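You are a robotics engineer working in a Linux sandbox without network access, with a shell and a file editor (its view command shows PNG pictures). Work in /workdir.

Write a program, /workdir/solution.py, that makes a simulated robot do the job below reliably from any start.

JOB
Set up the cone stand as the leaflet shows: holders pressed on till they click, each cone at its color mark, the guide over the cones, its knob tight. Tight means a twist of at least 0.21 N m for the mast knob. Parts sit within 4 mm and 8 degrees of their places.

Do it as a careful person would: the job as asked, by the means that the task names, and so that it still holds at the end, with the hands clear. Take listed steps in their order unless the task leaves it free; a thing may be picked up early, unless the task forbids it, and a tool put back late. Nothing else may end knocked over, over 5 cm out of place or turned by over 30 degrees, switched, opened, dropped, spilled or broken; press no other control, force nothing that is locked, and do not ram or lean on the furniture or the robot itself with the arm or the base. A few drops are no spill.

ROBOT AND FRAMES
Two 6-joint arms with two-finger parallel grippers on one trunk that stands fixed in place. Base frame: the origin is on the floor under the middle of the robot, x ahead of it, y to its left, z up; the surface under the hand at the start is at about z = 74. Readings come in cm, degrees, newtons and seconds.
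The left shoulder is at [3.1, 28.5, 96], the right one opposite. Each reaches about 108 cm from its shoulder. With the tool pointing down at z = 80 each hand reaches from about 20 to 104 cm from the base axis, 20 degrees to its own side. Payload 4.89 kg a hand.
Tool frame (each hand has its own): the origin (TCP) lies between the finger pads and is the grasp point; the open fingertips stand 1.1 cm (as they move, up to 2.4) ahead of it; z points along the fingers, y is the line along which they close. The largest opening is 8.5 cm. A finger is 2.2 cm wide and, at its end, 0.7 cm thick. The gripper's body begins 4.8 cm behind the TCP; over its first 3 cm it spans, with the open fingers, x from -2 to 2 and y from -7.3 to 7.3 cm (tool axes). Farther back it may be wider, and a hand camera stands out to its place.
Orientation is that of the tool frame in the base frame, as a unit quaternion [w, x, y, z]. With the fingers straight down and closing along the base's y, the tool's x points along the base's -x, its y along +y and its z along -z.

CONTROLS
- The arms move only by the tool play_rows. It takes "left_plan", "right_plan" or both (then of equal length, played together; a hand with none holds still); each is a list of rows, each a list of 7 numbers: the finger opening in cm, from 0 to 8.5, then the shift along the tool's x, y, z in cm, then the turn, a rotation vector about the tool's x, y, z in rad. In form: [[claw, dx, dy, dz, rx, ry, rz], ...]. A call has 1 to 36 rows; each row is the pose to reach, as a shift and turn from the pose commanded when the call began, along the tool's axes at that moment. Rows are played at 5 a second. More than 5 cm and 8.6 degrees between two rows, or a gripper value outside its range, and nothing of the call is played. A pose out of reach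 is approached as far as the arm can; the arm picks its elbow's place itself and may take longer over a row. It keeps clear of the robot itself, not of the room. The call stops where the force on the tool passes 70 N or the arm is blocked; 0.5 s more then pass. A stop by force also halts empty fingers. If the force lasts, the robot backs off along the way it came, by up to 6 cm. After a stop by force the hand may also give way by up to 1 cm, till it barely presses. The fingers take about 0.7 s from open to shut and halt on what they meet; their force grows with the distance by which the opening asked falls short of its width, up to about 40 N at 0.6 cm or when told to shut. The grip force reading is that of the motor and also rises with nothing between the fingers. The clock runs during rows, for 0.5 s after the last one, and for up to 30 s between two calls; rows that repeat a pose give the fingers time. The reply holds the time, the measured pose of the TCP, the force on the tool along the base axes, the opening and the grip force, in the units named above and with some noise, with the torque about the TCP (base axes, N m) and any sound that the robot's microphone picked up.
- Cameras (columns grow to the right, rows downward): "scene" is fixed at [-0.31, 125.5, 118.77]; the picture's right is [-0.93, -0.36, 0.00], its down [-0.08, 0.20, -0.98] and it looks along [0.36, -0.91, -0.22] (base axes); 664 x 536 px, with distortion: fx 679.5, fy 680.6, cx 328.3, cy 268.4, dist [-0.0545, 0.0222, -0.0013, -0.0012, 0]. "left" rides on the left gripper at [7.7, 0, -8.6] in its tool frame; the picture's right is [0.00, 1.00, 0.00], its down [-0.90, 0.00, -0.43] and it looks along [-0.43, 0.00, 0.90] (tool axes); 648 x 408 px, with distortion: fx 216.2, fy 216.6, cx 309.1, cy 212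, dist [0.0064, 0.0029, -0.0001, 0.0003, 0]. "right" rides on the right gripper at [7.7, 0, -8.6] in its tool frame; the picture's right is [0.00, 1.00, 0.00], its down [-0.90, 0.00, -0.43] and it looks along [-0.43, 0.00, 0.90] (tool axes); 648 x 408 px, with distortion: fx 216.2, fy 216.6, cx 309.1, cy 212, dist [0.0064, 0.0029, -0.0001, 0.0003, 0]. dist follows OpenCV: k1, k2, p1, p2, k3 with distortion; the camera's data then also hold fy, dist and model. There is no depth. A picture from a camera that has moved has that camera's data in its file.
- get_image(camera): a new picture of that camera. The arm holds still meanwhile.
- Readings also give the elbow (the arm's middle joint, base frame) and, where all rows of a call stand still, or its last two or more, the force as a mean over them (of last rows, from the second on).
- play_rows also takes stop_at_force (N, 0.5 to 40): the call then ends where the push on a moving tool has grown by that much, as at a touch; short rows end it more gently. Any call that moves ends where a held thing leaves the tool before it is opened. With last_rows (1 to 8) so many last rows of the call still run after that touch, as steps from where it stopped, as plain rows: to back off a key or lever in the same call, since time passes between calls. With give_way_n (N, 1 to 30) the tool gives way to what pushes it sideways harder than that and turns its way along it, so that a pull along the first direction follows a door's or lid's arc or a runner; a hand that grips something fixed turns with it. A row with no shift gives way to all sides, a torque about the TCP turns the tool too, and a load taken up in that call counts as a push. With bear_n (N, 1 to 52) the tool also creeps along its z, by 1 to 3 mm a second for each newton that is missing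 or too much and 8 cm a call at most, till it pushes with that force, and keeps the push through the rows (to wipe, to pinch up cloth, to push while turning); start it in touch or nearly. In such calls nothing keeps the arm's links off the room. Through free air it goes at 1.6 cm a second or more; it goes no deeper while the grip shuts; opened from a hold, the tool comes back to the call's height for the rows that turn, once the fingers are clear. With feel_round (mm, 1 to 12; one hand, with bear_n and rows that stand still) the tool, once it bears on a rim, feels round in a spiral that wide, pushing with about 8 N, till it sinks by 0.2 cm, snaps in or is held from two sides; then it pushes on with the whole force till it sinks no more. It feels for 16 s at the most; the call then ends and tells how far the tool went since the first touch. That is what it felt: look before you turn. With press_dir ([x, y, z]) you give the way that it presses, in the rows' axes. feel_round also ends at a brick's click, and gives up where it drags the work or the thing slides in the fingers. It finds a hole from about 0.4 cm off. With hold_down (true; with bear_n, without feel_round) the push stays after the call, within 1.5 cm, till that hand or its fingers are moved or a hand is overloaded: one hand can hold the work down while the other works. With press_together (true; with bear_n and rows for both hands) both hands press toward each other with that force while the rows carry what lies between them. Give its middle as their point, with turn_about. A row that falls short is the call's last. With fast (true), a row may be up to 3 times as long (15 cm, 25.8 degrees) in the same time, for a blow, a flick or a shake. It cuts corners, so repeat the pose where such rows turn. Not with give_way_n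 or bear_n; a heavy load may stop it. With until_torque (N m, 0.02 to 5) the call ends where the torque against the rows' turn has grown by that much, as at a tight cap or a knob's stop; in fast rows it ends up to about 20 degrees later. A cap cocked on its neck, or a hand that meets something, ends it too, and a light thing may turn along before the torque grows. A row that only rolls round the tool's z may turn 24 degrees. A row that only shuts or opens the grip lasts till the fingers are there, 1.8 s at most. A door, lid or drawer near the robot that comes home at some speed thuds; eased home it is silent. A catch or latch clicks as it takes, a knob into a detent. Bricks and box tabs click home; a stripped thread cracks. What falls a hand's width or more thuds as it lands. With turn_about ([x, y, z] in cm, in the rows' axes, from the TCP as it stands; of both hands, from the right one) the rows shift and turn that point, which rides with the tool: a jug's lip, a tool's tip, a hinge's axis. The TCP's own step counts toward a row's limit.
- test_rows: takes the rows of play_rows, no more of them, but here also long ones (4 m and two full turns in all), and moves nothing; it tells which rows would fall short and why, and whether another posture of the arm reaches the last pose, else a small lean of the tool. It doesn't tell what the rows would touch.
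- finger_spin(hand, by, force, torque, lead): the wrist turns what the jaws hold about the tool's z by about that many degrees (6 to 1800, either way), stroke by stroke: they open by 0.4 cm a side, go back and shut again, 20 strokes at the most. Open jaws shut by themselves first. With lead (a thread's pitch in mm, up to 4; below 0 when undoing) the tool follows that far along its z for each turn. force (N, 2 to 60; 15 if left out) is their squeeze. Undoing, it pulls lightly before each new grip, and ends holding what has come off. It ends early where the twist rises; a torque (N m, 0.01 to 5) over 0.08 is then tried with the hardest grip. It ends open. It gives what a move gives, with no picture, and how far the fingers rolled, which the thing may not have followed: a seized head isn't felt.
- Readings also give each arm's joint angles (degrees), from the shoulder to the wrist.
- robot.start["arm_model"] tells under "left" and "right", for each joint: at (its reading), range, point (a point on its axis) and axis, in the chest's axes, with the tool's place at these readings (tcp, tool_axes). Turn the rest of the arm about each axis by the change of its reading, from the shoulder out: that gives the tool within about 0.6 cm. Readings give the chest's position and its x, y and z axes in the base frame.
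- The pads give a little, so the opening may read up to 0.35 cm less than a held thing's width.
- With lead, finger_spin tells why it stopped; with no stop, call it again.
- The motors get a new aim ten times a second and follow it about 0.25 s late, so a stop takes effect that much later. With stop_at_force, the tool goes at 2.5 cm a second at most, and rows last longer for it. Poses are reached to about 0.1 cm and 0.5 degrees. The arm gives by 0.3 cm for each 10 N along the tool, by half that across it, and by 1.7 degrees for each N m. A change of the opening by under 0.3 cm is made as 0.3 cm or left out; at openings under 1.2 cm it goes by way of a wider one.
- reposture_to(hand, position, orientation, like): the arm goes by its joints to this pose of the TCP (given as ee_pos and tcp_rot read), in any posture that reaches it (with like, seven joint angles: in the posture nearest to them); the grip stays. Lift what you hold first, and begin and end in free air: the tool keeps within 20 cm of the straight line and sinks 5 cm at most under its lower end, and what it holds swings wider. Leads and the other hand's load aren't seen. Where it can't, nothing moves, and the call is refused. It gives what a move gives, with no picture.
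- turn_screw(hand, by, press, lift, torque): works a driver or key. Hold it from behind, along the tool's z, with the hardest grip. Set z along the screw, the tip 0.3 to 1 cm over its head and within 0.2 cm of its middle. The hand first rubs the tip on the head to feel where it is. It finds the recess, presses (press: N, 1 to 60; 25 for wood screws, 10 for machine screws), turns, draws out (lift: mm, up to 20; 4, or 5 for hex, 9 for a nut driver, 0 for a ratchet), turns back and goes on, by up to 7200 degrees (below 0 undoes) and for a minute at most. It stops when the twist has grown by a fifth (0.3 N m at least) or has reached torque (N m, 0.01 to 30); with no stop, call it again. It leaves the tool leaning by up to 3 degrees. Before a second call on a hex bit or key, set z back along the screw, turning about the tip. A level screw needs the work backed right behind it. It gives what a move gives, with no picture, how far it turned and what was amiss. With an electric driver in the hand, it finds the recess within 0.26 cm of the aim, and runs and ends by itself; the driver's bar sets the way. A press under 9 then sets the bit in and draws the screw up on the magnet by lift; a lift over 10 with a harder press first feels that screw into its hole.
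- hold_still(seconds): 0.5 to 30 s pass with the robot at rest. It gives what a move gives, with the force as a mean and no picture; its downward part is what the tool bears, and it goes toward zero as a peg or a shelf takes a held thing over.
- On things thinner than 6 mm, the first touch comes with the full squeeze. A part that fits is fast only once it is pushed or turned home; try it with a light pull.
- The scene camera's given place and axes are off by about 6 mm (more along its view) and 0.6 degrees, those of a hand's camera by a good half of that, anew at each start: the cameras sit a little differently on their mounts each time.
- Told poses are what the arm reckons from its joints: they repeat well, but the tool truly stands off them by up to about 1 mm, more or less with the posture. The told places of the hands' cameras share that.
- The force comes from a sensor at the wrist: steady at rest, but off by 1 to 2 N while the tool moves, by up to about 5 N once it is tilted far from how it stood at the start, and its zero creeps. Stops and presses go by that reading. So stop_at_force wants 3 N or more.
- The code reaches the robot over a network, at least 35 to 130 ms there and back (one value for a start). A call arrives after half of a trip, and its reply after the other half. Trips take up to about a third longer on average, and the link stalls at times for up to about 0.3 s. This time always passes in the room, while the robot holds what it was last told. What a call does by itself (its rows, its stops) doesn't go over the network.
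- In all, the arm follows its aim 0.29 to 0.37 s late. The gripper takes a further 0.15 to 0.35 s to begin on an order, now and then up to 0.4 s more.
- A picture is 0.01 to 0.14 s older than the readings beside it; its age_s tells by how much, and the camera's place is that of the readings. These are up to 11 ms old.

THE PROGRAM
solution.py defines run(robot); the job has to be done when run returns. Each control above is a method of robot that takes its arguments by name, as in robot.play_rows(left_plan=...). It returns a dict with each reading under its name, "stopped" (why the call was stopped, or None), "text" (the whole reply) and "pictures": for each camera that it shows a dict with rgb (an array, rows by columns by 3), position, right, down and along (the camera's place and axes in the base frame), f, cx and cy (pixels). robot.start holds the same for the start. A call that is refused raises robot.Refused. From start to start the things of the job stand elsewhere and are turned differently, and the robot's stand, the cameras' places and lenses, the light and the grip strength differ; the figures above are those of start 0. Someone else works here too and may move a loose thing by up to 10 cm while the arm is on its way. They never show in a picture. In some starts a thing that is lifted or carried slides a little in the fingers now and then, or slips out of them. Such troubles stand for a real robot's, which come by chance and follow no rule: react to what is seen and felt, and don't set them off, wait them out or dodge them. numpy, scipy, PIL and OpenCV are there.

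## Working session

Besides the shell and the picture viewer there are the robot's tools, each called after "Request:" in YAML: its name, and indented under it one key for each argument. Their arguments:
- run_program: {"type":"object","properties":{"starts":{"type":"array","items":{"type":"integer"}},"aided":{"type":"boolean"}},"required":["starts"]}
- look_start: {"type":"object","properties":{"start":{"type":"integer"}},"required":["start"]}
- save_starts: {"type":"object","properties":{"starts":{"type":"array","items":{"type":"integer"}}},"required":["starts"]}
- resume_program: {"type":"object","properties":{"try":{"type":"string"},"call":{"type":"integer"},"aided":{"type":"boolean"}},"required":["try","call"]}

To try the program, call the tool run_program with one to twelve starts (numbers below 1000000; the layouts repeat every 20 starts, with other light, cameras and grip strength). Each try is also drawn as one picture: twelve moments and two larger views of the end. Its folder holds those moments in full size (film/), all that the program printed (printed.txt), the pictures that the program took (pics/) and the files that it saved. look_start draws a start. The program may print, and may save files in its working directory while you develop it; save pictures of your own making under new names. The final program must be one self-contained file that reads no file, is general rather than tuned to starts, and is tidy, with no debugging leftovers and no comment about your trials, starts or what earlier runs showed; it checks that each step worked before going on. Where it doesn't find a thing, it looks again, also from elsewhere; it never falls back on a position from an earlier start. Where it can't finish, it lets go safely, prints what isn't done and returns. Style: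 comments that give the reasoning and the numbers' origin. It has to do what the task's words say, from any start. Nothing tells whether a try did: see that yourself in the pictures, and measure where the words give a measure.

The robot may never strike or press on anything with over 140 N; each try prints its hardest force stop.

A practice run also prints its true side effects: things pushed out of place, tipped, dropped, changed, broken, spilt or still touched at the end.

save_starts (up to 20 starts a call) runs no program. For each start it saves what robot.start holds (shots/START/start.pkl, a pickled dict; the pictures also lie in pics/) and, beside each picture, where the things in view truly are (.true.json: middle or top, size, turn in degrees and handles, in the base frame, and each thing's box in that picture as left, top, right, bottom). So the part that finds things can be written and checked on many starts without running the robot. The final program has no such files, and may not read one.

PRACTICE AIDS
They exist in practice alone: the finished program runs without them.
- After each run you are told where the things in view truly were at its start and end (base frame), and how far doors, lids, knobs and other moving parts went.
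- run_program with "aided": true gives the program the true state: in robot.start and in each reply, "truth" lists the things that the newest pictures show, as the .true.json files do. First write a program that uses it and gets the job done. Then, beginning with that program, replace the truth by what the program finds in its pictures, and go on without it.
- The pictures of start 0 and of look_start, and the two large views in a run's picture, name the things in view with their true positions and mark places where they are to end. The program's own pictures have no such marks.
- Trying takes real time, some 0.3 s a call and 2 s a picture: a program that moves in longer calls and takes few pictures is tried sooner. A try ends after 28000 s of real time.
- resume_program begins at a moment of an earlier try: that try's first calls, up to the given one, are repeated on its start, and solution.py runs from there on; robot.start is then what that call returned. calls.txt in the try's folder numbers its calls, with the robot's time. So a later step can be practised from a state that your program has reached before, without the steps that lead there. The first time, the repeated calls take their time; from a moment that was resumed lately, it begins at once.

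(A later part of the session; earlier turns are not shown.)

Request:
run_program:
  starts: [15,16,17,18,19,0]
  aided: true

```text
start 15: the program ran to its end; ended at 1407 s after 832 calls; force stops 0; side effects: none; picture: runs/026_start15/film.png
truly, at the start (base frame, cm): cone stand base middle [78.0, 6.0, 78.7], turned -90.0 degrees; thread cone middle [77.6, 46.5, 80.6], turned 52.0 degrees; thread cone middle [60.7, 30.4, 80.6], turned -168.0 degrees; thread cone middle [72.9, 28.1, 80.6], turned -176.0 degrees; thread cone middle [65.1, 46.9, 80.6], turned 71.0 degrees; lower mast middle [82.0, -16.0, 81.9], turned -90.0 degrees; mast rod middle [82.0, -24.0, 82.7], turned -90.0 degrees; thread guide middle [62.5, 6.0, 77.0], turned -90.0 degrees; cone holder middle [66.4, -20.8, 77.1], turned 72.0 degrees; cone holder middle [59.2, -34.8, 77.1], turned -101.0 degrees; cone holder middle [75.2, -21.6, 77.1], turned -152.0 degrees; cone holder middle [75.6, -31.5, 77.1], turned -50.0 degrees; mast knob middle [69.4, -13.0, 75.8], turned -19.0 degrees; cone stand board middle [71.5, 6.0, 75.6], turned -90.0 degrees
truly, at the end (base frame, cm): cone stand base middle [77.6, 8.7, 78.7], turned -90.0 degrees; thread cone middle [75.7, 20.0, 82.7], turned 50.0 degrees; thread cone middle [75.7, 12.4, 82.7], turned 161.0 degrees; thread cone middle [75.7, 5.0, 82.7], turned 166.0 degrees; thread cone middle [75.8, -2.6, 82.7], turned 73.0 degrees; lower mast middle [82.1, 8.9, 83.5], turned -90.0 degrees; mast rod middle [82.1, 9.3, 95.3], turned -90.0 degrees; thread guide middle [82.0, 12.4, 100.6], turned -180.0 degrees; cone holder middle [75.7, 12.5, 78.8], turned 72.0 degrees; cone holder middle [75.9, -2.6, 78.8], turned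 -107.0 degrees; cone holder middle [75.7, 19.9, 78.8], turned -144.0 degrees; cone holder middle [75.7, 5.0, 78.8], turned -50.0 degrees; mast knob middle [89.1, 1.9, 75.5], turned 32.0 degrees; cone stand leaflet middle [100.1, 3.4, 87.3], turned -93.0 degrees; cone stand board middle [70.8, 8.6, 75.6], turned -91.0 degrees
pecks 0 0 0 0 0 0 0 0 0 0 0 0 
Trouble with the cone: stopped in row 6 (left hand): the held thing left the tool.
Trouble with the cone: DROPPED at [59. 15. 90.].
Trouble with the cone: it isn't where it was.
Trouble with the mast: DROPPED at [82.  2. 94.].
Trouble with the mast: it went past its seat.
Trouble with the rod: DROPPED at [ 82.  -1. 105.].
Trouble with the guide: DROPPED at [62.  7. 99.].
Trouble with the knob: DROPPED at [ 82.  11. 107.].
Trouble with the knob: there is no free grip on it.
Trouble with the knob: it isn't where it was.
Trouble with the knob: it isn't where it was.
Trouble with the knob: it isn't where it was.
Trouble with the knob: stopped in row 6 (right hand): the held thing left the tool.
Trouble with the knob: there is no free grip on it.
Trouble with the knob: there is no free grip on it.
GAVE UP the knob couldn't be fitted

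start 16: the program ran to its end; ended at 1058 s after 652 calls; force stops 0; side effects: none; picture: runs/026_start16/film.png
truly, at the start (base frame, cm): cone stand base middle [77.1, 3.4, 78.7], turned -87.0 degrees; thread cone middle [70.8, 38.1, 80.6], turned 158.0 degrees; thread cone middle [65.5, 29.3, 80.6], turned -102.0 degrees; thread cone middle [80.4, 27.1, 80.6], turned 98.0 degrees; thread cone middle [66.2, 47.4, 80.6], turned -42.0 degrees; lower mast middle [82.0, -16.0, 81.9], turned -90.0 degrees; mast rod middle [82.0, -24.0, 82.7], turned -90.0 degrees; thread guide middle [62.5, 6.0, 77.0], turned -90.0 degrees; cone holder middle [54.0, -23.1, 76.8], turned -81.0 degrees; cone holder middle [61.4, -31.6, 77.1], turned 128.0 degrees; cone holder middle [72.9, -16.6, 77.1], turned -9.0 degrees; cone holder middle [69.8, -32.1, 77.1], turned 123.0 degrees; mast knob middle [62.5, -11.8, 75.8], turned -145.0 degrees; cone stand board middle [71.5, 6.0, 75.6], turned -90.0 degrees
truly, at the end (base frame, cm): cone stand base middle [77.2, 3.4, 78.7], turned -87.0 degrees; thread cone middle [74.8, 14.5, 82.7], turned 161.0 degrees; thread cone middle [75.2, 7.1, 82.7], turned -129.0 degrees; thread cone middle [75.6, -0.4, 82.7], turned 71.0 degrees; thread cone middle [76.1, -7.9, 82.7], turned -62.0 degrees; lower mast middle [81.7, 3.7, 83.5], turned -87.0 degrees; mast rod middle [90.0, -4.5, 75.4], turned 39.0 degrees; thread guide middle [62.5, 6.0, 77.0], turned -90.0 degrees; cone holder middle [75.2, 7.1, 78.7], turned -76.0 degrees; cone holder middle [76.0, -7.9, 78.8], turned 131.0 degrees; cone holder middle [74.7, 14.5, 78.7], turned 1.0 degrees; mast knob middle [62.5, -11.8, 75.8], turned -145.0 degrees;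 cone stand board middle [71.5, 6.0, 75.6], turned -90.0 degrees; cone stand leaflet middle [105.8, 10.5, 87.3], turned -72.0 degrees
pecks 0 0 0 0 0 0 0 0 0 0 
Trouble with the holder: DROPPED at [66. -1. 84.].
Trouble with the cone: DROPPED at [66. 47. 99.].
Trouble with the mast: DROPPED at [82. -0. 94.].
Trouble with the mast: it went past its seat.
Trouble with the rod: DROPPED at [ 81.   6. 107.].
Trouble with the rod: it isn't where it was.
Trouble with the rod: there is no free grip on it.
Trouble with the rod: there is no free grip on it.
Trouble with the rod: there is no free grip on it.
Trouble with the rod: there is no free grip on it.
Trouble with the rod: there is no free grip on it.
Trouble with the rod: there is no free grip on it.
GAVE UP the rod couldn't be fitted

start 17: the program ran to its end; ended at 1593 s after 955 calls; force stops 7, the hardest at 94 N; side effects: stand guide is still touched; picture: runs/026_start17/film.png
truly, at the start (base frame, cm): cone stand base middle [68.4, 11.0, 78.7], turned -90.0 degrees; thread cone middle [70.4, 48.8, 80.6], turned 25.0 degrees; thread cone middle [50.9, 34.7, 80.6], turned -105.0 degrees; thread cone middle [69.6, 37.9, 80.6], turned -59.0 degrees; thread cone middle [54.3, 48.0, 80.6], turned -76.0 degrees; lower mast middle [72.5, -11.0, 81.9], turned -90.0 degrees; mast rod middle [72.5, -19.0, 82.7], turned -90.0 degrees; thread guide middle [52.8, 10.9, 77.0], turned -90.0 degrees; cone holder middle [48.9, -15.3, 77.1], turned -11.0 degrees; cone holder middle [47.4, -30.2, 77.1], turned 177.0 degrees; cone holder middle [62.6, -12.8, 77.1], turned -167.0 degrees; cone holder middle [64.4, -29.5, 77.1], turned 178.0 degrees; mast knob middle [54.4, -7.6, 75.8], turned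 90.0 degrees; cone stand board middle [61.8, 11.0, 75.6], turned -90.0 degrees
truly, at the end (base frame, cm): cone stand base middle [68.5, 10.9, 78.7], turned -88.0 degrees; thread cone middle [66.3, 22.0, 82.7], turned 37.0 degrees; thread cone middle [66.6, 14.6, 82.7], turned -134.0 degrees; thread cone middle [66.6, 7.1, 82.7], turned -74.0 degrees; thread cone middle [67.1, -0.4, 82.7], turned -88.0 degrees; lower mast middle [73.2, 10.9, 83.5], turned -88.0 degrees; mast rod middle [73.7, 10.5, 95.3], turned 97.0 degrees; thread guide middle [76.8, 11.0, 101.0], turned 101.0 degrees; cone holder middle [66.5, 14.6, 78.7], turned 2.0 degrees; cone holder middle [67.0, -0.4, 78.7], turned 179.0 degrees; cone holder middle [66.3, 22.0, 78.7], turned -166.0 degrees; cone holder middle [66.7, 7.1, 78.7], turned -178.0 degrees; mast knob middle [74.1, 6.9, 77.4], turned 92.0 degrees; cone stand leaflet middle [90.9, 0.5, 87.3], turned -90.0 degrees; cone stand board middle [61.9, 11.0, 75.6], turned -90.0 degrees
pecks 0 0 0 0 0 0 0 0 0 0 1 2 3 4 5 6 7 0 
Trouble with the mast: DROPPED at [73. -4. 93.].
Trouble with the mast: stopped in row 7 (left hand): the held thing left the tool.
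Trouble with the mast: it lies otherwise than it seemed from afar.
Trouble with the mast: stopped in row 9 (left hand): the held thing left the tool.
Trouble with the rod: DROPPED at [ 73.  -2. 103.].
Trouble with the rod: stopped in row 10 (left hand): the held thing left the tool.
Trouble with the guide: DROPPED at [ 56.   9. 100.].
Trouble with the knob: DROPPED at [ 74.   7. 107.].
Trouble with the knob: stopped in row 6 (right hand): the force on the tool passed its limit at 93 N (the readings are from after 
Trouble with the knob: stopped in row 6 (right hand): the force on the tool passed its limit at 90 N (the readings are from after 
Trouble with the knob: stopped in row 6 (right hand): the force on the tool passed its limit at 90 N (the readings are from after 
Trouble with the knob: stopped in row 6 (right hand): the force on the tool passed its limit at 94 N (the readings are from after 
Trouble with the knob: stopped in row 6 (right hand): the force on the tool passed its limit at 90 N (the readings are from after 
Trouble with the knob: stopped in row 6 (right hand): the force on the tool passed its limit at 88 N (the readings are from after 
Trouble with the knob: stopped in row 6 (right hand): the force on the tool passed its limit at 89 N (the readings are from after 
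GAVE UP the knob couldn't be fitted

start 18: the program ran to its end; ended at 940 s after 566 calls; force stops 0; side effects: none; picture: runs/026_start18/film.png
truly, at the start (base frame, cm): cone stand base middle [78.1, 11.0, 78.7], turned -90.0 degrees; thread cone middle [78.9, 47.2, 80.6], turned -134.0 degrees; thread cone middle [56.9, 39.7, 80.6], turned -168.0 degrees; thread cone middle [68.7, 32.0, 80.6], turned 94.0 degrees; thread cone middle [66.5, 46.0, 80.6], turned 79.0 degrees; lower mast middle [82.0, -11.0, 81.9], turned -90.0 degrees; mast rod middle [82.0, -19.0, 82.7], turned -90.0 degrees; thread guide middle [62.5, 11.0, 77.0], turned -90.0 degrees; cone holder middle [63.0, -19.0, 77.1], turned 9.0 degrees; cone holder middle [57.2, -27.2, 77.1], turned -128.0 degrees; cone holder middle [73.7, -13.5, 77.1], turned -154.0 degrees; cone holder middle [69.7, -27.9, 77.1], turned 20.0 degrees; mast knob middle [54.8, -8.1, 75.5], turned -18.0 degrees; cone stand board middle [71.5, 11.0, 75.6], turned -90.0 degrees
truly, at the end (base frame, cm): cone stand base middle [78.1, 11.0, 78.7], turned -90.0 degrees; thread cone middle [76.2, 22.3, 82.7], turned -133.0 degrees; thread cone middle [76.3, 14.7, 82.7], turned 178.0 degrees; thread cone middle [76.3, 7.3, 82.7], turned -97.0 degrees; thread cone middle [76.3, -0.2, 82.7], turned 48.0 degrees; lower mast middle [74.9, 11.0, 78.5], turned -90.0 degrees; mast rod middle [82.0, -19.0, 82.7], turned -90.0 degrees; thread guide middle [62.3, 11.1, 77.0], turned -88.0 degrees; cone holder middle [76.2, 14.7, 78.7], turned 3.0 degrees; cone holder middle [76.3, -0.2, 78.7], turned -127.0 degrees; cone holder middle [76.2, 22.2, 78.7], turned -154.0 degrees; cone holder middle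 [76.2, 7.3, 78.7], turned 20.0 degrees; mast knob middle [54.8, -8.1, 75.5], turned -18.0 degrees; cone stand board middle [71.5, 11.0, 75.6], turned -90.0 degrees
pecks 0 0 0 0 0 0 0 0 0 
Trouble with the holder: DROPPED at [62. -2. 84.].
Trouble with the cone: DROPPED at [70. 11. 93.].
Trouble with the mast: DROPPED at [82.  9. 94.].
Trouble with the mast: it doesn't go home.
Trouble with the mast: there is no free grip on it.
Trouble with the mast: it isn't where it was.
Trouble with the mast: it isn't where it was.
Trouble with the mast: it isn't where it was.
Trouble with the mast: there is no free grip on it.
Trouble with the mast: it isn't where it was.
GAVE UP the mast couldn't be fitted

start 19: the program ran to its end; ended at 1262 s after 770 calls; force stops 0; side effects: none; picture: runs/026_start19/film.png
truly, at the start (base frame, cm): cone stand base middle [77.6, -0.4, 78.7], turned -90.0 degrees; thread cone middle [76.9, 39.7, 80.6], turned 163.0 degrees; thread cone middle [61.9, 17.8, 80.6], turned -149.0 degrees; thread cone middle [76.8, 20.4, 80.6], turned -17.0 degrees; thread cone middle [68.8, 29.6, 80.6], turned -4.0 degrees; lower mast middle [81.6, -22.4, 81.9], turned -90.0 degrees; mast rod middle [81.6, -30.4, 82.7], turned -90.0 degrees; thread guide middle [62.1, -0.4, 77.0], turned -90.0 degrees; cone holder middle [58.0, -25.8, 77.1], turned -31.0 degrees; cone holder middle [65.1, -41.5, 77.1], turned -151.0 degrees; cone holder middle [70.6, -27.4, 77.1], turned 90.0 degrees; cone holder middle [78.1, -37.6, 77.1], turned 161.0 degrees; mast knob middle [69.0, -20.8, 75.8], turned 42.0 degrees; cone stand board middle [71.1, -0.4, 75.6], turned -90.0 degrees
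truly, at the end (base frame, cm): cone stand base middle [77.6, -0.4, 78.7], turned -90.0 degrees; thread cone middle [75.7, 10.8, 82.7], turned 164.0 degrees; thread cone middle [75.7, 3.3, 82.7], turned -118.0 degrees; thread cone middle [75.8, -4.1, 82.7], turned -47.0 degrees; thread cone middle [75.8, -11.6, 82.7], turned 11.0 degrees; lower mast middle [82.0, -0.4, 83.5], turned -90.0 degrees; mast rod middle [81.6, -0.4, 95.3], turned -90.0 degrees; thread guide middle [78.5, -0.4, 100.7], turned -91.0 degrees; cone holder middle [75.7, 3.4, 78.7], turned -33.0 degrees; cone holder middle [75.7, -11.6, 78.7], turned -150.0 degrees; cone holder middle [75.7, 10.9, 78.7], turned 119.0 degrees; cone holder middle [75.7, -4.2, 78.7], turned 145.0 degrees; mast knob middle [81.3, -0.4, 102.8], turned -51.0 degrees
pecks 0 0 0 0 0 0 0 0 0 0 0 0 
Trouble with the holder: DROPPED at [ 67. -13.  84.].
Trouble with the cone: DROPPED at [61. 12. 90.].
Trouble with the mast: DROPPED at [82. -8. 93.].
Trouble with the mast: it isn't where it was.
Trouble with the mast: it isn't where it was.
Trouble with the rod: DROPPED at [ 82. -10. 104.].
Trouble with the guide: DROPPED at [65. -1. 86.].
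Trouble with the knob: DROPPED at [ 59. -13.  99.].
DONE

start 0: the program ran to its end; ended at 1051 s after 657 calls; force stops 0; side effects: none; picture: runs/026_start0/film.png
truly, at the start (base frame, cm): cone stand base middle [62.6, 6.7, 78.7], turned -90.0 degrees; thread cone middle [59.7, 44.8, 80.6], turned 145.0 degrees; thread cone middle [50.7, 28.5, 80.6], turned 177.0 degrees; thread cone middle [60.8, 30.3, 80.6], turned 144.0 degrees; thread cone middle [47.8, 43.5, 80.6], turned 114.0 degrees; lower mast middle [66.7, -15.3, 81.9], turned -90.0 degrees; mast rod middle [66.8, -23.3, 82.7], turned -90.0 degrees; thread guide middle [47.0, 6.6, 77.0], turned -90.0 degrees; cone holder middle [46.5, -26.8, 77.1], turned 90.0 degrees; cone holder middle [42.8, -34.9, 77.1], turned 17.0 degrees; cone holder middle [56.5, -16.0, 77.1], turned 45.0 degrees; cone holder middle [59.7, -30.9, 77.1], turned 136.0 degrees; mast knob middle [48.7, -11.9, 75.8], turned 90.0 degrees; cone stand board middle [56.0, 6.6, 75.6], turned -90.0 degrees; cone stand leaflet middle [86.6, 5.5, 87.3], turned -85.0 degrees
truly, at the end (base frame, cm): cone stand base middle [62.6, 6.7, 78.7], turned -90.0 degrees; thread cone middle [60.6, 17.9, 82.7], turned 145.0 degrees; thread cone middle [60.8, 10.4, 82.7], turned 146.0 degrees; thread cone middle [60.7, 3.0, 82.7], turned 129.0 degrees; thread cone middle [60.9, -4.5, 82.7], turned 72.0 degrees; lower mast middle [67.2, 6.9, 83.5], turned 90.0 degrees; mast rod middle [67.3, 3.7, 84.1], turned -90.0 degrees; thread guide middle [47.0, 6.6, 77.0], turned -90.0 degrees; cone holder middle [60.8, 10.5, 78.7], turned 90.0 degrees; cone holder middle [60.8, -4.5, 78.7], turned 16.0 degrees; cone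 holder middle [60.7, 18.0, 78.7], turned 37.0 degrees; cone holder middle [60.8, 3.0, 78.7], turned 136.0 degrees; mast knob middle [48.7, -11.9, 75.8], turned 90.0 degrees; cone stand leaflet middle [86.6, 5.5, 87.3], turned -85.0 degrees; cone stand board middle [56.0, 6.7, 75.6], turned -90.0 degrees
pecks 0 0 0 0 0 0 0 0 0 
Trouble with the holder: DROPPED at [ 55. -11.  82.].
Trouble with the cone: DROPPED at [43. 32. 97.].
Trouble with the mast: DROPPED at [67. -2. 93.].
Trouble with the rod: DROPPED at [ 67.   3. 107.].
Trouble with the rod: the fingers shut to 1.8 cm, not to 1.2.
Trouble with the rod: the fingers shut to 1.8 cm, not to 1.2.
Trouble with the rod: the fingers shut to 1.8 cm, not to 1.2.
Trouble with the rod: the fingers shut to 1.8 cm, not to 1.2.
Trouble with the rod: the fingers shut to 1.8 cm, not to 1.2.
Trouble with the rod: the fingers shut to 1.8 cm, not to 1.2.
Trouble with the rod: the fingers shut to 1.8 cm, not to 1.2.
GAVE UP the rod couldn't be fitted
```

```bash
cd /workdir/runs; grep -v -E "   turn|measure base" 026_start15/dev.txt | sed -n '/Trouble with the cone: stopped/,$p' | grep -v -E "grip |press|peck|colours" | cut -c1-190 | sed -n '1,200p' | awk '/MOUNT cone/{c++} {print}' | sed -n '/MOUNT mast/,$p'
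```

```text
MOUNT mast [ 81.984 -16.011  74.9  ]
   track mast 0.93 [ 82.034 -15.931  74.897] -0.4 0.2 95
   plan 1.02 False
   pick mast right heading 0 lean 10 tool tilt 10
   track mast 0.89 [ 81.956 -16.003  74.908] -0.5 0.2 95
   track mast 0.87 [ 81.989 -15.984  74.903] -0.1 0.4 97
Trouble with the mast: DROPPED at [82.  2. 94.].
SNAP free_hands  call 404 cpu 303
   on seat 0.26 [0.025 0.122 0.02 ]
   track base 0.78 [76.253  5.981 74.897] 0.1 0.1 104
   stock mast 0 0.67 [82.289 -2.239 74.904] -2 0 [0.67 0.45 0.54 0.4  0.41] 104
   take_stock ['mast'] True 3 s
SNAP mount mast call 428 cpu 309
MOUNT mast [82.289 -2.239 74.904]
   track mast 0.76 [82.421 -2.126 74.904] -4.6 0.1 105
   plan 1.26 False
   pick mast right heading -5 lean 10 tool tilt 10
   track mast 0.72 [82.294 -2.24  74.905] -4.6 0.2 105
   track mast 0.64 [82.311 -2.21  74.905] -4.5 0.2 107
Trouble with the mast: it went past its seat.
SNAP free_hands  call 449 cpu 310
   on seat 0.82 [-0.085  0.015  0.017]
   track base 0.78 [76.259  5.993 74.9  ] 0.1 0.0 115
   track mast 0.8 [82.585  6.023 76.506] 0.2 0.1 115
SNAP mount mast call 475 cpu 313
MOUNT mast [82.585  6.023 76.506]
   track mast 0.88 [82.6    5.956 76.503] 1.2 0.1 116
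   plan 0.85 False
   pick mast left heading 1 lean 0 tool tilt 0
   track mast 0.85 [82.502  6.021 76.514] 0.6 0.3 116
   track mast 0.86 [82.55   6.036 76.51 ] 0.5 0.3 118
   measure mast 0.92 moved [-0.032 -0.022  0.002] top [82.591  6.004 90.493] yaw -0.2 tilt 0.1 121
SNAP mount rod call 500 cpu 314
MOUNT rod [ 81.92  -23.99   74.904]
   track rod 0.82 [ 82.011 -23.922  74.902] 1.4 0.2 122
   plan 1.47 False
   pick rod right heading 1 lean 20 tool tilt 20
   track rod 0.82 [ 81.985 -23.967  74.899] 0.4 0.1 122
   track rod 0.84 [ 82.038 -23.995  74.898] 0.3 0.1 124
   HEARD 515 heard: thud
Trouble with the rod: DROPPED at [ 82.  -1. 105.].
SNAP free_hands  call 516 cpu 315
   track base 0.82 [76.254  6.019 74.919] -0.0 0.1 128
   stock rod 2 0.7 [83.823 -4.879 75.323] -84 51 [0.47 0.42 0.4  0.38 0.39 0.34 0.38 0.7  0.49 0.41 0.34 0.33] 128
   take_stock ['rod'] True 15 s
SNAP mount rod call 528 cpu 332
MOUNT rod [83.823 -4.879 75.323]
   track rod 0.68 [83.854 -4.915 75.246] -89.9 50.4 131
   plan 3.76 False
   pick rod right heading -1 lean 60 tool tilt 10
   track rod 0.7 [83.848 -4.916 75.247] -90.2 50.4 131
   track rod 0.84 [83.866 -4.906 75.245] -90.4 50.6 133
   measure mast 0.92 moved [-0.002 -0.015 -0.023] top [82.556  6.008 90.49 ] yaw 0.0 tilt 0.3 137
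   measure mast 0.91 moved [0.055 0.019 0.004] top [82.57   6.01  90.493] yaw -0.1 tilt 0.0 138
   measure rod 0.8 moved [ 0.041 -0.017 -0.002] top [ 82.577   5.964 103.041] yaw -91.3 tilt 0.2 138
SNAP mount guide call 567 cpu 334
MOUNT guide [65.386  5.987 75.919]
   track guide 0.9 [65.362  5.993 75.931] 0.2 0.0 139
   plan 1.88 False
   pick guide left heading 90 lean 0 tool tilt 0
   track guide 0.87 [65.397  6.013 75.919] 0.2 0.0 139
   track guide 0.92 [65.435  6.038 75.931] 0.1 0.0 141
   HEARD 584 heard: thud
Trouble with the guide: DROPPED at [62.  7. 99.].
SNAP free_hands  call 585 cpu 335
   track base 0.79 [76.24   5.995 74.886] 0.1 0.0 145
   stock guide 2 0.74 [65.164  1.952 76.092] -56 7 [0.35 0.34 0.34 0.33 0.34 0.74 0.74 0.62 0.55 0.74 0.73 0.45] 145
   take_stock ['guide'] True 62 s
SNAP mount guide call 597 cpu 398
MOUNT guide [65.164  1.952 76.092]
   track guide 0.82 [65.185  1.948 76.055] -56.2 6.6 148
   plan 2.14 False
   pick guide left heading 34 lean 0 tool tilt 7
   track guide 0.81 [65.188  1.959 76.09 ] -56.2 6.6 148
   track guide 0.94 [65.222  2.002 76.079] -56.2 6.6 150
   measure mast 0.53 moved [-0.021  0.031  0.014] top [82.595  5.983 90.474] yaw -1.8 tilt 0.1 154
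   measure rod 0.71 moved [ 0.006 -0.035  0.006] top [ 82.646   5.976 103.028] yaw -90.7 tilt 0.2 154
   measure mast 0.81 moved [-0.023 -0.032  0.001] top [82.576  6.29  90.465] yaw -1.6 tilt 1.3 155
   measure rod 0.84 moved [-0.04   0.022 -0.007] top [ 82.702   6.884 102.999] yaw -90.5 tilt 2.6 155
   measure guide 0.71 moved [0.033 0.012 0.011] top [ 82.727   6.849 101.811] yaw -89.8 tilt 2.7 155
SNAP mount knob call 637 cpu 401
MOUNT knob [ 76.596 -18.173  74.904]
   track knob 0.94 [ 76.62  -18.195  74.901] 0.7 0.0 156
   plan 1.87 False
   pick knob left heading 1 lean 10 tool tilt 10
   track knob 0.82 [ 76.646 -18.178  74.909] 0.7 0.0 156
   track knob 0.78 [ 76.681 -18.164  74.909] 0.7 0.0 158
   HEARD 658 heard: thud
Trouble with the knob: DROPPED at [ 82.  11. 107.].
SNAP free_hands  call 659 cpu 402
   on seat 0.4 [ -0.317  -0.133 -25.307]
   track base 0.7 [76.262  5.954 74.867] 0.1 0.0 166
   stock knob 1 0.6 [89.11   1.902 74.836] -179 11 [0.59 0.35 0.6  0.41 0.56 0.49 0.4 ] 166
   take_stock ['knob'] True 8 s
SNAP mount knob call 683 cpu 413
MOUNT knob [89.11   1.902 74.836]
   track knob 0.61 [88.814  1.98  74.902] -179.6 0.0 169
   plan inf None
SNAP free_hands  call 693 cpu 417
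   track base 0.74 [76.259  5.994 74.914] 0.0 0.1 172
   track knob 0.58 [88.861  1.972 74.9  ] -179.6 0.0 172
SNAP mount knob call 705 cpu 419
MOUNT knob [88.861  1.972 74.9  ]
   track knob 0.32 [88.837  1.98  74.9  ] -179.6 0.0 173
Trouble with the knob: it isn't where it was.
SNAP free_hands  call 709 cpu 420
   track base 0.74 [76.246  5.99  74.893] 0.0 0.0 176
   stock knob 0 0.66 [88.854  2.032 74.901] 1 0 [0.66 0.38 0.37] 176
   take_stock ['knob'] True 2 s
SNAP mount knob call 722 cpu 423
MOUNT knob [88.854  2.032 74.901]
   track knob 0.32 [88.816  1.994 74.901] 0.7 0.0 177
Trouble with the knob: it isn't where it was.
SNAP free_hands  call 727 cpu 424
   track base 0.74 [76.253  5.979 74.89 ] 0.1 0.0 180
   stock knob 0 0.71 [ 82.274 -15.442  75.103] 1 4 [0.66 0.71 0.37] 180
   take_stock ['knob'] True 2 s
SNAP mount knob call 739 cpu 427
MOUNT knob [ 82.274 -15.442  75.103]
   track knob 0.0 [ 82.274 -15.442  75.103] 0.6 3.8 181
Trouble with the knob: it isn't where it was.
SNAP free_hands  call 745 cpu 428
   stock knob 1 0.62 [ 82.248 -16.616  75.154] 91 24 [0.52 0.48 0.48 0.48 0.5  0.37 0.62 0.46] 184
   take_stock ['knob'] True 10 s
SNAP mount knob call 757 cpu 437
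MOUNT knob [ 82.248 -16.616  75.154]
   track knob 0.52 [ 82.116 -17.162  75.161] 90.2 38.0 187
   plan 3.25 False
   pick knob right heading 90 lean 30 tool tilt 8
   track knob 0.51 [ 82.218 -17.255  75.199] 90.8 40.9 187
   track knob 0.6 [ 81.463 -17.227  75.2  ] 90.1 40.9 189
   HEARD 780 heard: thud
Trouble with the knob: stopped in row 6 (right hand): the held thing left the tool.
SNAP free_hands  call 780 cpu 441
   stock knob 2 0.68 [88.556  2.64  75.556] -58 90 [0.59 0.42 0.54 0.5  0.35 0.68 0.61 0.39 0.51 0.44 0.4  0.37] 193
   take_stock ['knob'] True 18 s
SNAP mount knob call 793 cpu 459
MOUNT knob [88.556  2.64  75.556]
   track knob 0.55 [88.474  2.68  75.524] -56.3 89.6 196
   plan inf None
SNAP free_hands  call 806 cpu 462
   track base 0.15 [76.128  6.001 74.899] 0.2 0.0 199
   track knob 0.67 [88.569  2.651 75.403] -56.8 88.3 199
```

View /workdir/runs/026_start15/film.png

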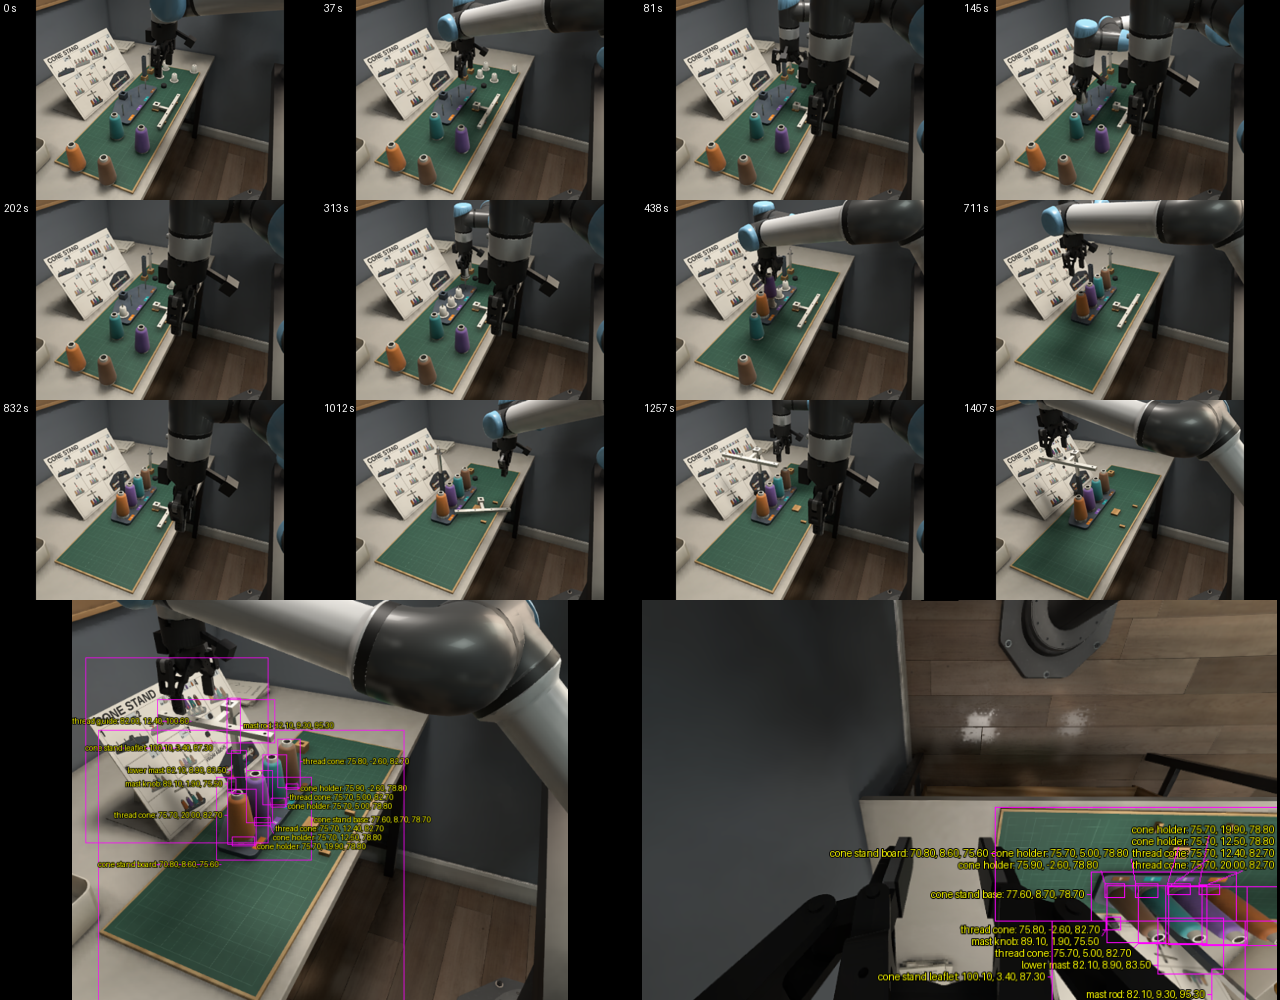

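```bash
cd /workdir/runs; f(){ echo "=== $1"; grep -v -E "   turn|measure base|colours|SNAP mount|track base" $1/dev.txt | sed -n "/$2/,\$p" | cut -c1-170 | head -$3; }; f 026_start16 "MOUNT mast" 52; f 026_start18 "MOUNT mast" 50; f 026_start0 "MOUNT mast" 48
```

```text
=== 026_start16
MOUNT mast [ 82.075 -15.984  74.868]
   track mast 0.94 [ 82.116 -15.946  74.865] -0.6 0.3 84
   plan 0.96 False
   pick mast right heading -1 lean 10 tool tilt 10
   track mast 0.92 [ 82.024 -16.024  74.882] -0.2 0.2 84
   track mast 0.87 [ 82.073 -16.     74.871] 0.2 0.1 86
Trouble with the mast: DROPPED at [82. -0. 94.].
SNAP free_hands  call 367 cpu 93
   on seat 0.16 [-0.043  0.136  0.06 ]
   stock mast 0 0.74 [81.82  -5.58  74.878] -3 0 [0.74 0.34 0.39] 93
   take_stock ['mast'] True 3 s
MOUNT mast [81.82  -5.58  74.878]
   track mast 0.75 [81.895 -5.521 74.875] -3.6 0.1 94
   plan 1.12 False
   pick mast right heading -4 lean 10 tool tilt 10
   track mast 0.72 [81.793 -5.62  74.873] -3.5 0.2 94
   track mast 0.7 [81.853 -5.659 74.874] -6.5 0.1 96
   grip mast 0 0.65 pad [-0.004  0.002  0.   ] foot [-0.004 -0.017  0.   ] rot [ 0.09  -0.001  0.004] w 1.79 98
   grip mast 0.1 0.62 pad [-0.178  0.007  0.483] foot [ 0.562 -0.029  0.328] rot [ 0.149  3.615 -0.138] w 1.79 98
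   peck 0 sunk 0.99 off [0.039 0.022] [-0.4 -0.8 -0.5] None
   press 20 left [ 0.098  0.095 -1.6  ] [-2.7 -1.9 19.1] False
Trouble with the mast: it went past its seat.
SNAP free_hands  call 412 cpu 98
   on seat 0.82 [-0.007  0.033  0.006]
   track mast 0.84 [81.803  3.663 76.454] 3.5 0.1 104
MOUNT mast [81.803  3.663 76.454]
   track mast 0.91 [81.845  3.629 76.451] 3.7 0.4 105
   plan 0.9 False
   pick mast left heading 4 lean 0 tool tilt 0
   track mast 0.86 [81.754  3.714 76.48 ] 3.7 0.1 105
   track mast 0.87 [81.786  3.669 76.467] 3.3 0.1 107
   grip mast 0 0.81 pad [ 0.    -0.007  0.007] foot [-0.005 -0.008  0.007] rot [ 0.005 -0.027 -0.333] w 1.79 109
   grip mast 0.1 0.78 pad [-0.075 -0.005  0.192] foot [0.419 0.015 0.186] rot [-0.103  2.412 -0.232] w 1.79 109
   peck 0 sunk 1.07 off [0.023 0.011] [-0.7  0.2 -1.3] None
   press 20 left [ 0.13  -0.011  0.009] [-2.6  2.  18.8] False
   measure mast 0.85 moved [-0.037  0.045 -0.002] top [81.711  3.69  90.415] yaw 3.1 tilt 0.3 110
MOUNT rod [ 82.07  -23.988  74.877]
   track rod 0.82 [ 82.118 -23.894  74.876] 1.3 0.2 111
   plan 1.41 False
   pick rod right heading 1 lean 20 tool tilt 20
   track rod 0.81 [ 82.023 -23.986  74.878] 0.4 0.1 111
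   track rod 0.87 [ 82.092 -23.997  74.873] 0.0 0.1 113
Trouble with the rod: DROPPED at [ 81.   6. 107.].
SNAP free_hands  call 482 cpu 101
   on seat 0.31 [ -0.124   0.066 -10.94 ]
   stock rod 4 0.47 [ 82.89  -16.126  81.296] -28 90 [0.35 0.45 0.46 0.45 0.47 0.43 0.41 0.45 0.4  0.42 0.34 0.39 0.47 0.41 0.4 ] 121
   take_stock ['rod'] True 22 s
MOUNT rod [ 82.89  -16.126  81.296]
   track rod 0.27 [ 82.896 -16.317  81.42 ] -26.9 89.7 124
Trouble with the rod: it isn't where it was.
SNAP free_hands  call 516 cpu 126
   stock rod 4 0.55 [85.259  1.882 75.25 ] 150 89 [0.35 0.5  0.42 0.53 0.38 0.36 0.5  0.47 0.46 0.48 0.55 0.42 0.38 0.44 0.45 0.35 0.39] 127
=== 026_start18
MOUNT mast [ 81.996 -11.055  74.902]
   track mast 0.9 [ 82.077 -10.964  74.897] 0.1 0.6 89
   plan 1.44 False
   pick mast right heading 0 lean 20 tool tilt 21
   track mast 0.88 [ 82.015 -11.037  74.892] 0.4 0.3 89
   track mast 0.86 [ 82.172 -11.051  74.876] 0.1 0.4 91
Trouble with the mast: DROPPED at [82.  9. 94.].
SNAP free_hands  call 394 cpu 140
   on seat 0.24 [-0.094  0.02   0.019]
   stock mast 0 0.74 [82.288  4.754 74.905] 2 0 [0.74 0.38 0.42 0.43] 98
   take_stock ['mast'] True 2 s
MOUNT mast [82.288  4.754 74.905]
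   track mast 0.78 [82.338  4.669 74.905] 2.8 0.1 99
   plan 0.79 False
   pick mast left heading 3 lean 0 tool tilt 0
   track mast 0.73 [82.276  4.732 74.905] 2.7 0.1 99
   track mast 0.69 [82.259  4.79  74.908] 7.0 0.1 101
   grip mast 0 0.67 pad [-0.005  0.    -0.001] foot [-0.005 -0.011 -0.001] rot [ 0.054  0.    -0.13 ] w 1.81 103
   grip mast 0.1 0.69 pad [-0.138 -0.001 -0.04 ] foot [ 0.072 -0.012 -0.041] rot [ 0.054  1.019 -0.203] w 1.81 103
   peck 0 sunk 0.95 off [ 0.046 -0.073] [0.8 1.  0.4] None
   press 20 left [ 0.09  -0.116  1.399] [-1.6  0.5 19.9] False
   press 20 left [ 0.127 -0.132  1.389] [-1.1  0.4 20. ] False
   press 26.0 left [ 0.137 -0.132  1.389] [-1.6  0.6 25.3] False
   press 32.0 left [ 0.233 -0.116  1.379] [-2.4  1.1 30.4] False
Trouble with the mast: it doesn't go home.
SNAP free_hands  call 440 cpu 145
   on seat 0.22 [-0.141 -0.017  0.012]
   ends -11.5
   ends 4.4
   ends -1.1
   ends -0.6
   ends -3.9
   ends 21.7
   ends -14.3
   ends 16.8
   ends 28.6
   stock mast 2 0.64 [77.41  11.909 92.558] -5 154 [0.38 0.4  0.37 0.39 0.35 0.35 0.45 0.59 0.58 0.38 0.64 0.48 0.51 0.59] 109
   take_stock ['mast'] True 14 s
MOUNT mast [77.41  11.909 92.558]
   ends -20.8
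   ends -6.9
   ends -14.0
   track mast 0.49 [75.921 11.644 91.953] -15.6 154.1 112
   plan inf None
Trouble with the mast: there is no free grip on it.
SNAP free_hands  call 473 cpu 170
   track guide 0.72 [65.12  11.127 75.895] 1.9 0.0 115
   ends -15.0
   ends -19.0
   ends -15.1
=== 026_start0
MOUNT mast [ 66.914 -15.4    74.893]
   track mast 0.89 [ 66.758 -15.219  74.889] 0.7 0.4 82
   plan 0.21 False
   pick mast right heading 1 lean 0 tool tilt 0
   track mast 0.89 [ 66.697 -15.288  74.89 ] 0.8 0.2 82
   track mast 0.89 [ 66.671 -15.295  74.876] 0.6 0.2 84
Trouble with the mast: DROPPED at [67. -2. 93.].
SNAP free_hands  call 350 cpu 47
   ends -5.2
   ends -6.9
   ends 5.2
   ends -5.2
   ends -5.3
   ends -18.9
   ends 4.8
   ends -8.2
   ends -17.6
   stock mast 2 0.81 [75.874  7.3   74.98 ] -117 86 [0.52 0.35 0.52 0.49 0.48 0.51 0.41 0.37 0.36 0.36 0.37 0.81 0.55 0.81 0.81 0.55 0.4  0.42 0.36 0.38] 88
   take_stock ['mast'] True 11 s
MOUNT mast [75.874  7.3   74.98 ]
   ends 2.1
   track mast 0.84 [71.501 -5.93  75.814] -98.9 93.5 91
   plan inf (array([66.028, 39.603, 75.769]), 90)
   pick mast left heading -109 lean 90 tool tilt 10
   ends -1.3
   track mast 0.83 [71.487 -5.937 75.847] -98.9 93.6 91
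   track mast 0.92 [71.506 -5.863 75.858] -99.1 93.0 93
   grip mast 0 0.82 pad [-0.003 -0.018  0.005] foot [-0.003 -0.017  0.004] rot [-0.056 -0.026 -0.005] w 1.8 95
   grip mast 0.1 0.97 pad [ 0.022 -0.013  0.019] foot [ 0.012 -0.006 -0.046] rot [-0.027 -1.936 -0.22 ] w 1.8 95
   ends -2.1
   track mast 0.87 [66.143 39.555 75.78 ] 0.1 90.0 98
   plan 4.18 False
   pick mast left heading 0 lean 70 tool tilt 20
   ends -3.5
   track mast 0.86 [66.142 39.554 75.774] 0.1 89.9 98
   track mast 0.88 [66.111 39.558 75.775] 0.2 89.7 100
   grip mast 0 0.92 pad [-0.003  0.018 -0.002] foot [-0.005  0.07  -0.007] rot [-0.111 -0.024 -0.218] w 1.8 102
   grip mast 0.1 0.9 pad [-0.06   0.015  0.061] foot [-0.103  0.076 -0.046] rot [-0.157 -0.543 -0.247] w 1.8 102
   peck 0 sunk 1.03 off [-0.022 -0.005] [-0.1 -5.4 -1.8] None
   press 20 left [ 0.044 -0.043  0.054] [-1.5 -3.5 18.6] False
   measure mast 0.97 moved [-0.011 -0.02   0.003] top [67.091  6.766 90.461] yaw 89.9 tilt 0.2 103
MOUNT rod [ 66.779 -23.271  74.905]
   track rod 0.8 [ 66.801 -23.203  74.904] 2.4 0.2 104
   plan 0.4 False
   pick rod right heading 2 lean 0 tool tilt 0
   track rod 0.79 [ 66.744 -23.265  74.899] 1.7 0.1 104
   track rod 0.8 [ 66.749 -23.27   74.899] 0.2 0.2 106
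   HEARD 443 heard: thud
```

```bash
cd /workdir/runs; f(){ echo "=== $1"; grep -v -E "   turn|measure base|colours|SNAP mount|track base|   peck|   measure" $1/dev.txt | sed -n "/$2/,\$p" | cut -c1-170 | head -$3; }; f 026_start17 "MOUNT mast" 105; grep -h take_stock 026_*/dev.txt | awk '$(NF-1)>20' | head -30
```

```text
=== 026_start17
MOUNT mast [ 72.466 -10.957  74.883]
   track mast 0.95 [ 72.502 -10.967  74.881] 0.2 0.3 82
   plan 0.47 False
   pick mast right heading 0 lean 0 tool tilt 0
   track mast 0.95 [ 72.423 -11.045  74.887] 0.1 0.1 82
   track mast 0.87 [ 72.415 -11.035  74.891] 0.6 0.2 84
Trouble with the mast: DROPPED at [73. -4. 93.].
SNAP free_hands  call 359 cpu 47
   track rod 0.74 [ 72.546 -19.064  74.904] -0.2 0.1 88
   ends -5.3
   ends -5.3
   ends 5.3
   ends -6.0
   ends 4.1
   ends 0.3
   ends -4.0
   ends -23.5
   ends -18.6
   stock mast 2 0.78 [79.222 -6.923 75.237] -131 78 [0.52 0.52 0.49 0.4  0.41 0.39 0.43 0.38 0.45 0.66 0.66 0.66 0.58 0.78 0.48 0.78 0.47 0.45] 88
   take_stock ['mast'] True 12 s
MOUNT mast [79.222 -6.923 75.237]
   ends -2.7
   track mast 0.78 [79.217 -6.902 75.237] -130.6 78.2 91
   plan inf (array([65.694, 43.272, 75.771]), 90)
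   pick mast left heading -53 lean 75 tool tilt 16
   ends -1.5
   track mast 0.77 [79.2   -6.921 75.301] -131.0 78.6 91
   track mast 0.93 [79.155 -6.921 75.308] -131.4 77.8 93
Trouble with the mast: stopped in row 7 (left hand): the held thing left the tool.
SNAP free_hands  call 395 cpu 66
   ends 2.2
   ends -2.3
   ends -5.0
   ends 5.9
   ends -5.0
   ends -7.5
   ends -2.7
   ends -24.5
   ends -8.9
   stock mast 2 0.76 [80.736 -6.321 74.878] 136 78 [0.76 0.61 0.61 0.61 0.6  0.61 0.57 0.46 0.55] 97
   take_stock ['mast'] True 10 s
MOUNT mast [80.736 -6.321 74.878]
   ends -0.8
   track mast 0.73 [80.733 -6.295 74.791] 134.9 77.6 100
   plan inf (array([65.694, 43.272, 75.771]), 90)
   pick mast left heading -51 lean 75 tool tilt 8
   ends 1.0
   track mast 0.72 [72.491  4.608 77.785] 119.0 101.9 100
Trouble with the mast: it lies otherwise than it seemed from afar.
SNAP free_hands  call 427 cpu 80
   ends 3.2
   track mast 0.76 [80.746 -6.314 74.847] 135.1 77.7 104
MOUNT mast [80.746 -6.314 74.847]
   ends -2.2
   track mast 0.7 [80.716 -6.337 74.826] 135.1 77.6 107
   plan inf (array([65.694, 43.272, 75.771]), 90)
   pick mast left heading -51 lean 75 tool tilt 8
   ends -4.2
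   track mast 0.69 [80.732 -6.36  74.82 ] 135.3 77.8 107
   track mast 0.85 [80.705 -6.376 74.843] 134.8 76.9 109
Trouble with the mast: stopped in row 9 (left hand): the held thing left the tool.
SNAP free_hands  call 464 cpu 86
   ends -2.8
   ends 2.6
   ends 0.8
   ends -6.5
   ends 5.6
   ends -3.8
   ends 1.7
   ends -2.6
   ends 0.4
   stock mast 2 0.76 [ 76.658 -18.281  75.621] -178 90 [0.34 0.76 0.76 0.76 0.65 0.65 0.6  0.73 0.75 0.45] 113
   take_stock ['mast'] True 9 s
MOUNT mast [ 76.658 -18.281  75.621]
   ends -5.0
   track mast 0.7 [ 76.561 -18.233  75.92 ] -177.1 89.8 116
   plan 4.16 False
   pick mast right heading 93 lean 50 tool tilt 40
   ends -8.0
   track mast 0.65 [ 76.584 -18.256  75.841] -177.0 90.2 116
   track mast 0.9 [ 76.591 -18.241  75.848] -177.1 89.8 118
   grip mast 0 0.88 pad [ 0.001 -0.007  0.008] foot [-0.001 -0.023  0.01 ] rot [ 0.003 -0.015 -0.102] w 1.81 120
   grip mast 0.1 0.96 pad [ 0.003 -0.007  0.008] foot [-0.13  -0.022  0.149] rot [-0.039 -0.906 -0.134] w 1.81 120
   press 20 left [ 0.143  0.093 -0.004] [-1.1 -0.4 19.8] False
MOUNT rod [ 72.546 -19.064  74.904]
   track rod 0.82 [ 72.488 -19.007  74.903] 1.6 0.2 122
   plan 0.94 False
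   pick rod right heading 2 lean 10 tool tilt 10
   track rod 0.8 [ 72.516 -18.992  74.886] 0.7 0.1 122
   track rod 0.79 [ 72.54  -18.994  74.89 ] 0.6 0.2 124
   HEARD 530 heard: thud
Trouble with the rod: DROPPED at [ 73.  -2. 103.].
SNAP free_hands  call 531 cpu 100
   stock rod 2 0.65 [77.448 -4.163 75.38 ] -66 79 [0.39 0.34 0.65 0.58 0.51 0.56 0.62 0.53 0.64 0.56 0.5 ] 128
   take_stock ['rod'] True 18 s
MOUNT rod [77.448 -4.163 75.38 ]
   track rod 0.66 [77.415 -4.128 75.397] -64.5 78.4 131
   plan inf (array([50.933, 43.272, 75.47 ]), 86)
   pick rod left heading 117 lean 75 tool tilt 4
   track rod 0.66 [77.411 -4.115 75.395] -64.4 78.3 131
   track rod 0.77 [77.421 -4.083 75.398] -64.2 78.1 133
   grip rod 0 0.72 pad [ 0.006 -0.013  0.002] foot [ 0.006 -0.017  0.002] rot [-0.003 -0.005 -0.13 ] w 1.19 135
   grip rod 0.1 0.72 pad [ 0.026 -0.014 -0.043] foot [ 0.009 -0.018 -0.01 ] rot [-0.009 -1.004 -0.146] w 1.19 135
   track rod 0.75 [50.936 43.295 75.48 ] -178.3 86.9 138
   plan 2.96 False
   take_stock ['cone', 'cone', 'cone'] True 21 s
   take_stock ['cone'] True 227 s
   take_stock ['cone'] True 23 s
   take_stock ['guide'] True 62 s
   take_stock ['base'] True 29 s
   take_stock ['cone', 'cone', 'cone'] True 62 s
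   take_stock ['rod'] True 22 s
   take_stock ['rod'] True 24 s
   take_stock ['cone', 'cone', 'cone'] True 21 s
   take_stock ['guide'] True 54 s
   take_stock ['cone', 'cone', 'cone'] True 50 s
   take_stock ['cone'] True 63 s
```

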